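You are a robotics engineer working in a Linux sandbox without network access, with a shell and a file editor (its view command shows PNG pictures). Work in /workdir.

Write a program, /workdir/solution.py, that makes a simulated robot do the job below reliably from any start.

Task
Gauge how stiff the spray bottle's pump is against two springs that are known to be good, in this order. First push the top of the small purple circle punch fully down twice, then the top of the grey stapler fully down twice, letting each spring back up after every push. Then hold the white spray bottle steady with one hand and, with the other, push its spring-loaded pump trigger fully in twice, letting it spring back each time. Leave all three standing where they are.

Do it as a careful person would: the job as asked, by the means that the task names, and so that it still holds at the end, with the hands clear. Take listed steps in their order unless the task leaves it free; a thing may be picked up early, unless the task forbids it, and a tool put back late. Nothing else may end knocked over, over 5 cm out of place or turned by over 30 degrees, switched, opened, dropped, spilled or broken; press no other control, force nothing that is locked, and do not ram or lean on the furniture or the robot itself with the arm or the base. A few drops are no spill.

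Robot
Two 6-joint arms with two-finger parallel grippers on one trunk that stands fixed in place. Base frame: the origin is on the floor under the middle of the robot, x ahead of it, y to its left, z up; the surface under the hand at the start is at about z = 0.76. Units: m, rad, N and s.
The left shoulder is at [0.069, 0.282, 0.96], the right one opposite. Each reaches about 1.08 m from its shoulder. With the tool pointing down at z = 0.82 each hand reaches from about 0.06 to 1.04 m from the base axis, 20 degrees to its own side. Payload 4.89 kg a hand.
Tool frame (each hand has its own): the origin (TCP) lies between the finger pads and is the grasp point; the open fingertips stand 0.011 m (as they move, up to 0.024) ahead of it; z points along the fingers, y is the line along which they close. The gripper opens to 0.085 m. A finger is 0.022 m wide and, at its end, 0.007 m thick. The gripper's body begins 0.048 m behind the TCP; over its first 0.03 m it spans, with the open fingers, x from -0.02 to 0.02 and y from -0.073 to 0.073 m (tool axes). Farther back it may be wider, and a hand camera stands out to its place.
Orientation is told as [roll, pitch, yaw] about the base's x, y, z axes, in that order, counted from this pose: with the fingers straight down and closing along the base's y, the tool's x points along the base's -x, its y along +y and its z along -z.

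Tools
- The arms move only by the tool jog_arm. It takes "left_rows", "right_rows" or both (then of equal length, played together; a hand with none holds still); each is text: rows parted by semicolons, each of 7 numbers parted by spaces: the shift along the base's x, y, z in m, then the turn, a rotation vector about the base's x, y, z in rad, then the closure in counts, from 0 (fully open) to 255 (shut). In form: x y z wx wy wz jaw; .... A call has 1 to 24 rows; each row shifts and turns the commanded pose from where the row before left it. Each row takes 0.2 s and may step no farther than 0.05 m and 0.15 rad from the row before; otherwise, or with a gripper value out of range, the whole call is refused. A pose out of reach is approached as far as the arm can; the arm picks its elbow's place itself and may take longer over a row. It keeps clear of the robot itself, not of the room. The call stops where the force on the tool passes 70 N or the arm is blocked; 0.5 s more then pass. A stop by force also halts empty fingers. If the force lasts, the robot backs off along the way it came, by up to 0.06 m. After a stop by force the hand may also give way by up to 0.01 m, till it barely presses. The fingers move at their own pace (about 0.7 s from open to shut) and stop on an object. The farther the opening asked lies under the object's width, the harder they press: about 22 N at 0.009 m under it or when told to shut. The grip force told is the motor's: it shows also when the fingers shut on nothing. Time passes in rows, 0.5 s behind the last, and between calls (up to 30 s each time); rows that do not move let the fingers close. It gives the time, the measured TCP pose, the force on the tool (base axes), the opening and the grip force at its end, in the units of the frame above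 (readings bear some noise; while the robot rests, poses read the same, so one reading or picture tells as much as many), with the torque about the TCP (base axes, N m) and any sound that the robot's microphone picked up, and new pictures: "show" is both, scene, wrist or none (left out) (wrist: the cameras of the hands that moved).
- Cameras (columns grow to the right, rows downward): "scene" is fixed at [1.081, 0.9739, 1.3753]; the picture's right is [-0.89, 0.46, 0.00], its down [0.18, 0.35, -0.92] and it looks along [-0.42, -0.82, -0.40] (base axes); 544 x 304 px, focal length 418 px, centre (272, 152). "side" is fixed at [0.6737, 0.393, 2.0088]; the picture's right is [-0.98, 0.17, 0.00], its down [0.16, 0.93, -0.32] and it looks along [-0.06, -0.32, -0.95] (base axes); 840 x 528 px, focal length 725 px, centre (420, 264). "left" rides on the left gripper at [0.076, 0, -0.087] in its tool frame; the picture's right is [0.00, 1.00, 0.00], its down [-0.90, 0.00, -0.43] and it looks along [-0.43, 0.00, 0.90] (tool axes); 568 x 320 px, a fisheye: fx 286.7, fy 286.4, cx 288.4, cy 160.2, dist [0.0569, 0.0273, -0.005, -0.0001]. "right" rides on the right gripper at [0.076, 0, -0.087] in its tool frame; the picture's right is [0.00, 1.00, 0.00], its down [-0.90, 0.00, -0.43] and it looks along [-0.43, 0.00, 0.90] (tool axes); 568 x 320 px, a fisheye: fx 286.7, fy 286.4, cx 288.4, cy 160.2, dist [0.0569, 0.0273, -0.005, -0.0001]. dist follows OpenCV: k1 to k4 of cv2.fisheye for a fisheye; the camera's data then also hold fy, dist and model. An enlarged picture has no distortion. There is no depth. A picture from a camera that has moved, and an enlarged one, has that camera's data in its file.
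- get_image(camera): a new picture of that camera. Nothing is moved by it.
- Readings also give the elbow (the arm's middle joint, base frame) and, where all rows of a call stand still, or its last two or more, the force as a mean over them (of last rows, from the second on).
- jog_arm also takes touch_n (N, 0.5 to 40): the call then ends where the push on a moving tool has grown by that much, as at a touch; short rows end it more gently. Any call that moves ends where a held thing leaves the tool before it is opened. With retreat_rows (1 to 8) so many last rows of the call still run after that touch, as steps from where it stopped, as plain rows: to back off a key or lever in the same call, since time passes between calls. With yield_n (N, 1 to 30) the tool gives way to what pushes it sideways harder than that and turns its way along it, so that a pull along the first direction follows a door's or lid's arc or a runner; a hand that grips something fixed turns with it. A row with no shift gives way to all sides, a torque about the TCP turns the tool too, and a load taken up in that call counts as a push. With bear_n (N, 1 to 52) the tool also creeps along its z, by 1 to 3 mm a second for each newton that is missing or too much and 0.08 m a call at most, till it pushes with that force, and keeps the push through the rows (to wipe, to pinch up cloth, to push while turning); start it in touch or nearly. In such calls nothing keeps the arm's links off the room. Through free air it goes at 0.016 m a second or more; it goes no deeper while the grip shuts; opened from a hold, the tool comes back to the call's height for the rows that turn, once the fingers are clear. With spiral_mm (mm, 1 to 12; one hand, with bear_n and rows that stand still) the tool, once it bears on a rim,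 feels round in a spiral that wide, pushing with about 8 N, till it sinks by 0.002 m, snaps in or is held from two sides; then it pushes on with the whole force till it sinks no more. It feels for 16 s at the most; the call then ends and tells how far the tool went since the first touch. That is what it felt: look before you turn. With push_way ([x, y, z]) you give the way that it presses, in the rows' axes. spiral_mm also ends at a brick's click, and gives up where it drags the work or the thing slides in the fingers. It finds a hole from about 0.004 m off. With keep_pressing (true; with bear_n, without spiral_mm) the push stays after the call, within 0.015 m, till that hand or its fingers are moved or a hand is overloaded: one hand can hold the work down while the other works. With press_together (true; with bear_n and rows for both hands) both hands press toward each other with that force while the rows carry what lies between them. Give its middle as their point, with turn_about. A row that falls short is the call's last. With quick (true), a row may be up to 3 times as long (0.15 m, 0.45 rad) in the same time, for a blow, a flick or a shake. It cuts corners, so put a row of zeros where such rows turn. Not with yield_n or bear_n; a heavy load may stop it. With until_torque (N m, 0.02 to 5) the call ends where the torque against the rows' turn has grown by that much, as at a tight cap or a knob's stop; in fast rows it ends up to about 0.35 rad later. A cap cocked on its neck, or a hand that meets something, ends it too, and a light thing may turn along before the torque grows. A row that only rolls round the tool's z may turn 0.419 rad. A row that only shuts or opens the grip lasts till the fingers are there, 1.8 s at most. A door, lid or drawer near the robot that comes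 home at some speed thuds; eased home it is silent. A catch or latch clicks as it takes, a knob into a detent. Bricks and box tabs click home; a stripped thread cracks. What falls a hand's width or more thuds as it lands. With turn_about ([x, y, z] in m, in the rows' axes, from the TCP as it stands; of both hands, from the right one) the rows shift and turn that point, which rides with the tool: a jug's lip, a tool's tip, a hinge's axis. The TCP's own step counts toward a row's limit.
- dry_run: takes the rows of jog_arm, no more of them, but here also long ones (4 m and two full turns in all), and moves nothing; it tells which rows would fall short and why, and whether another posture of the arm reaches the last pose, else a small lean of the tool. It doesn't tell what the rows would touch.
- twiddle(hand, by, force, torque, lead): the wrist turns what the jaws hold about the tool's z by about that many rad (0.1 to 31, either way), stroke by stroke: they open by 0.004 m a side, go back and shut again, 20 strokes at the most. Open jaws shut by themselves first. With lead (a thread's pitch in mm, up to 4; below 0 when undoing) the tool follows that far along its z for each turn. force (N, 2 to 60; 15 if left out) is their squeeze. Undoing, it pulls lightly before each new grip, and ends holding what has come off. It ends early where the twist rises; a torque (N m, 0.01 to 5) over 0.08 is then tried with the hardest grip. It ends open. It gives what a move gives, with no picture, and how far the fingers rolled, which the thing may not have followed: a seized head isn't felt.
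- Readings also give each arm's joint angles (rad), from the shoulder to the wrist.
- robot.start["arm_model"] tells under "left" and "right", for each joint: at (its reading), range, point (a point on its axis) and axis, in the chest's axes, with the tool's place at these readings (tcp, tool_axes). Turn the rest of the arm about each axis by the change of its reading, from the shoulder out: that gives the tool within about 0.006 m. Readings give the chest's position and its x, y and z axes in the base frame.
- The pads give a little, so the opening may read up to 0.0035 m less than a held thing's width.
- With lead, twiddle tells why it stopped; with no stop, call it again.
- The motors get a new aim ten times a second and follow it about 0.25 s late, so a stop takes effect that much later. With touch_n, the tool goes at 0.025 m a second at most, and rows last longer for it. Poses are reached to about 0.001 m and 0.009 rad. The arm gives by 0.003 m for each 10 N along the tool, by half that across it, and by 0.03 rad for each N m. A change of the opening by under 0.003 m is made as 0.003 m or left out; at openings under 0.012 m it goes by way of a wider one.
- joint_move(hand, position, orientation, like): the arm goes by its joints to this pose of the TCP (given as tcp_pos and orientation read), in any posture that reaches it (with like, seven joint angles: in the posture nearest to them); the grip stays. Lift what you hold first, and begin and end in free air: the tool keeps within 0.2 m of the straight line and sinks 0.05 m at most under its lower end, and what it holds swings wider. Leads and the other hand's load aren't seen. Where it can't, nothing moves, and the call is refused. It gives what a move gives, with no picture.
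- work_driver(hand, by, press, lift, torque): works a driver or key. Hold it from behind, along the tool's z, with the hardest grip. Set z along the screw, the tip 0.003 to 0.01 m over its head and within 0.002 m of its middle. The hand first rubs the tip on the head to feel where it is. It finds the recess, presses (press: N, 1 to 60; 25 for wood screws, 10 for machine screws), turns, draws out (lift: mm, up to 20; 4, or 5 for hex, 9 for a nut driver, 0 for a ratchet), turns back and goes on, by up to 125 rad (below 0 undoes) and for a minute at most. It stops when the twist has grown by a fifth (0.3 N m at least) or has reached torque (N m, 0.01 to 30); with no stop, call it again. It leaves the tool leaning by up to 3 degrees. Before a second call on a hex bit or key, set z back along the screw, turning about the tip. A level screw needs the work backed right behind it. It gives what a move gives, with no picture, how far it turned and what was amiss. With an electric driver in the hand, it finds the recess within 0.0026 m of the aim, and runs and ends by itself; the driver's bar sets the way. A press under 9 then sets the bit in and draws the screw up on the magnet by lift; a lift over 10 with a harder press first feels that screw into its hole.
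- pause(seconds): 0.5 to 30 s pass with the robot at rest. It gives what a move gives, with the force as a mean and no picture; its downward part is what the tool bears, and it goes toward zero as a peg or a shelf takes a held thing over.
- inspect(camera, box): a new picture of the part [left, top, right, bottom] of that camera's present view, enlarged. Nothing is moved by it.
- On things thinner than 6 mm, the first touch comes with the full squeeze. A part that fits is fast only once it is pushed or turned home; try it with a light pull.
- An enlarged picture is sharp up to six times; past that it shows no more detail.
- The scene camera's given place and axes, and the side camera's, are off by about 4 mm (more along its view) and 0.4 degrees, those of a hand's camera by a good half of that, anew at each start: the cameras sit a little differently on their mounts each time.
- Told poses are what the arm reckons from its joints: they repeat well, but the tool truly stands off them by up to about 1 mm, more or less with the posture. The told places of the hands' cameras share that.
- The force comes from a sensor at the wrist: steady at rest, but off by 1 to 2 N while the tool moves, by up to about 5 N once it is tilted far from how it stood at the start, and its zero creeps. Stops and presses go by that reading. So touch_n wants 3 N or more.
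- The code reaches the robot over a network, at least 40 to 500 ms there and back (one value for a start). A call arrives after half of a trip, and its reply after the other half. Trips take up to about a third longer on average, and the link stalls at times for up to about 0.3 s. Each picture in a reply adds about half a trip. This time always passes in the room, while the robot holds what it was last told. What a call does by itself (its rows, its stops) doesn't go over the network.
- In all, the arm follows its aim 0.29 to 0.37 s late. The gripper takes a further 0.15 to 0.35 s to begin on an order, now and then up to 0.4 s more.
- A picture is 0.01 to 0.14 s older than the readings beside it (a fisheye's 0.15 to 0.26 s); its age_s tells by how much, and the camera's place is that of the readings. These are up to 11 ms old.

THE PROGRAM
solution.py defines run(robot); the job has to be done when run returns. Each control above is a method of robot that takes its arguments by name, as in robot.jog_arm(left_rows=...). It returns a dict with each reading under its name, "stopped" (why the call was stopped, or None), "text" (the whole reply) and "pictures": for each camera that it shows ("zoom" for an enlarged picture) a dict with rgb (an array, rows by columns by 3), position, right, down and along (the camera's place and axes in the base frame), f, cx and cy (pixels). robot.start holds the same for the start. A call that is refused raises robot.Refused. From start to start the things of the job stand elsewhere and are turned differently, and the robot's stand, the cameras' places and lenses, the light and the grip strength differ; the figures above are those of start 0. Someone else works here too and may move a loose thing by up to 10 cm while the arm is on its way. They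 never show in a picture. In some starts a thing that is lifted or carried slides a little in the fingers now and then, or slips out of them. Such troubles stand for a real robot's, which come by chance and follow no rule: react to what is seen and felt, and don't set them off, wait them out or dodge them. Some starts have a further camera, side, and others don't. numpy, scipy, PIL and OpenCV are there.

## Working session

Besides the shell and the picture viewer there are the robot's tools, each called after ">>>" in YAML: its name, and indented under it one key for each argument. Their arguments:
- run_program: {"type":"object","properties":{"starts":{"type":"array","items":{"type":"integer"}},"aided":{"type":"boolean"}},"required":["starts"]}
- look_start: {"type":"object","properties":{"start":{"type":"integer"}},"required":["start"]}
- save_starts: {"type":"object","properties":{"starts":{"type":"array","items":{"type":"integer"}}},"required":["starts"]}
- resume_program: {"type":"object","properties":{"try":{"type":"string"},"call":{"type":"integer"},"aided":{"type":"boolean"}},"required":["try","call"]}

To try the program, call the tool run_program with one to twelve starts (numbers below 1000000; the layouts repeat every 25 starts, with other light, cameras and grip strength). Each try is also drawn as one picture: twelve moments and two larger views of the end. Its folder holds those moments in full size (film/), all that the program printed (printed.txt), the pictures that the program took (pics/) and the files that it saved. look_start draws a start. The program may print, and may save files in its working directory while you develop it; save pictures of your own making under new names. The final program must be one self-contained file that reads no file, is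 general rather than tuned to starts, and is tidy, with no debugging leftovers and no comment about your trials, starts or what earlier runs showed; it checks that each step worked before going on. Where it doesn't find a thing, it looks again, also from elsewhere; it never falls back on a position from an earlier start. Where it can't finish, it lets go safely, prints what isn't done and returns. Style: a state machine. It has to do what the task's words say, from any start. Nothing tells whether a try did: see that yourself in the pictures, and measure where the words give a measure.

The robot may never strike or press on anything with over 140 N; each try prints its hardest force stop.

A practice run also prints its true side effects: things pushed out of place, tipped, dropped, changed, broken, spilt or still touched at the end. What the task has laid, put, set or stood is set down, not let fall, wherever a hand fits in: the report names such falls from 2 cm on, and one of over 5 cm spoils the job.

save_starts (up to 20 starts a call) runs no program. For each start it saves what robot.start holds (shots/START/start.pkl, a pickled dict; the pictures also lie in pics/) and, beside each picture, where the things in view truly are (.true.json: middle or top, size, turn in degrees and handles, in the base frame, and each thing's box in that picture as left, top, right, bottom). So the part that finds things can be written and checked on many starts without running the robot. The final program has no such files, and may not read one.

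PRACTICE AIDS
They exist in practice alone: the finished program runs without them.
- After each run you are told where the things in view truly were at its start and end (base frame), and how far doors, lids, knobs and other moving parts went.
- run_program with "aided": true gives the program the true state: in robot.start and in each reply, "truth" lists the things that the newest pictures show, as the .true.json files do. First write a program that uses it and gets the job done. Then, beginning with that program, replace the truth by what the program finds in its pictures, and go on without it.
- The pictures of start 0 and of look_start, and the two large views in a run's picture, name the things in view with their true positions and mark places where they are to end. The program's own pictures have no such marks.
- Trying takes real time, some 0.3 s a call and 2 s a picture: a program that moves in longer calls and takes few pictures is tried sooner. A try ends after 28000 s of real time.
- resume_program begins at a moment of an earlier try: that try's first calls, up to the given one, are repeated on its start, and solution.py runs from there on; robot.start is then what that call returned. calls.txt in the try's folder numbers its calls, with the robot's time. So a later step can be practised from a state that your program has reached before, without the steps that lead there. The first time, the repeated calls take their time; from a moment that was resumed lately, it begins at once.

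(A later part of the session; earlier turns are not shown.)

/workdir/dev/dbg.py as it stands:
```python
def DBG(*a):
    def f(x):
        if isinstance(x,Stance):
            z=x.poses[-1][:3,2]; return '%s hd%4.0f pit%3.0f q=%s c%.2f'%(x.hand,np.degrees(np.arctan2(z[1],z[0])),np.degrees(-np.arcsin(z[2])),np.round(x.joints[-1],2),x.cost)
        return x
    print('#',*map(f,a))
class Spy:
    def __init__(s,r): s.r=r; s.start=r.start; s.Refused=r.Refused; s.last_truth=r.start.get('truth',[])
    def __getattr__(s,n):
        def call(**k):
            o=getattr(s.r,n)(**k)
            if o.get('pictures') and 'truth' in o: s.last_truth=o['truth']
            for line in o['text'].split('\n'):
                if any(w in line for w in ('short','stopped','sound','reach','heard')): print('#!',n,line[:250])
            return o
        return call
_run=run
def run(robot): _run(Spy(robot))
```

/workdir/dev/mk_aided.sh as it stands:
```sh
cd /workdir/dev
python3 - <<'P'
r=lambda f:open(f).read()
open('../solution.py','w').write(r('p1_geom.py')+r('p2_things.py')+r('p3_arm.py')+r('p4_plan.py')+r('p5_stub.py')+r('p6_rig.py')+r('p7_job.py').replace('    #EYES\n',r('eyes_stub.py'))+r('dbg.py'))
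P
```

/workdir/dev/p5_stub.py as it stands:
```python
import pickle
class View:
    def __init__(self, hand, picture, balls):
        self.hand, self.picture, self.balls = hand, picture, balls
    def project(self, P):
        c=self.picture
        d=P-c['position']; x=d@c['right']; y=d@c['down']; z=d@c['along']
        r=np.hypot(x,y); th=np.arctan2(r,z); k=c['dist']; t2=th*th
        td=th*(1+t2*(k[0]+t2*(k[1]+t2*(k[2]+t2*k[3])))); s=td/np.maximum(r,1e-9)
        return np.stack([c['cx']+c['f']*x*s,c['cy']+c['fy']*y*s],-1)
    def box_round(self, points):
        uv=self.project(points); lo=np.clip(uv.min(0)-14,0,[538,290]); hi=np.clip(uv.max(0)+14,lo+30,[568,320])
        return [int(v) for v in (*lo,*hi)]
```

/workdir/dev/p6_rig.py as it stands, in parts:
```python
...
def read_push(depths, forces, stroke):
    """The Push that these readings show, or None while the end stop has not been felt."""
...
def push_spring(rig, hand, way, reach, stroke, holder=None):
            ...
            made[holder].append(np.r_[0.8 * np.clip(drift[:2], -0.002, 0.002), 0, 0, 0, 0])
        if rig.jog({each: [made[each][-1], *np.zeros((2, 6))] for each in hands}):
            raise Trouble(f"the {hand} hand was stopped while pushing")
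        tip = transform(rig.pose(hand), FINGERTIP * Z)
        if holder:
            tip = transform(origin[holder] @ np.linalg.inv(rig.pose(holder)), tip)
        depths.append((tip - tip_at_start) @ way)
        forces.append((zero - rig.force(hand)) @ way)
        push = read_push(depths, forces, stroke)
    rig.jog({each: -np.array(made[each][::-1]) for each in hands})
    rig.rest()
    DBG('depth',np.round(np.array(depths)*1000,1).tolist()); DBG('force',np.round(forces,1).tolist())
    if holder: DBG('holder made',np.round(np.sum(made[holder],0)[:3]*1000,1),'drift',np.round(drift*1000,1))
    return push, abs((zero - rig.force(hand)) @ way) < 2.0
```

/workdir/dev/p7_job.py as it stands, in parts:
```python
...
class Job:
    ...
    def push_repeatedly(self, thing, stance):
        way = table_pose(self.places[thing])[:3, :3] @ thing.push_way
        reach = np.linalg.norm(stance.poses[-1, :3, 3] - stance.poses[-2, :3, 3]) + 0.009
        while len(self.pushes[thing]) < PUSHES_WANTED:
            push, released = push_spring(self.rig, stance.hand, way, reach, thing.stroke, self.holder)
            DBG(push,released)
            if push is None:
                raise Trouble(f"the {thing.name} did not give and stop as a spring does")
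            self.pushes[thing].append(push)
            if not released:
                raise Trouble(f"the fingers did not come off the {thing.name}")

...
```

View /workdir/runs/007_start4/film.png

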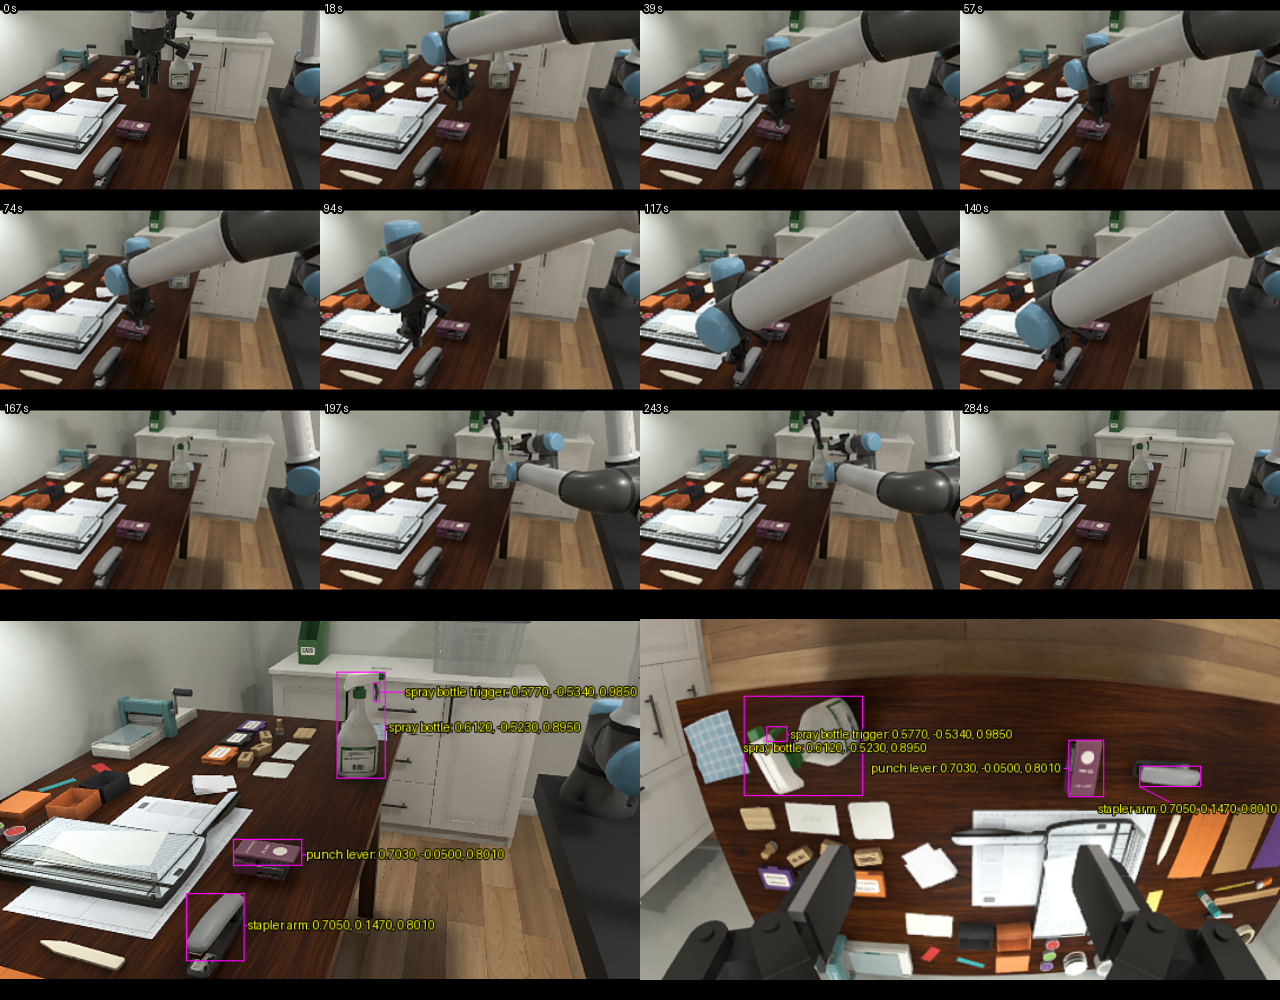

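```bash
cd /workdir/dev; python3 - <<'E'
s=open('p6_rig.py').read()
s=s.replace("        push = read_push(depths, forces, stroke)\n","        push = read_push(depths, forces, stroke)\n        if 'heard' in rig.readings['text']: DBG('sound at',len(depths)-1)\n")
s=s.replace("DBG(push,released)","")
open('p6_rig.py','w').write(s)
s=open('p7_job.py').read()
s=s.replace("            DBG(push,released)\n","")
open('p7_job.py','w').write(s)
E
sh mk_aided.sh
```

```text
(no output)
```

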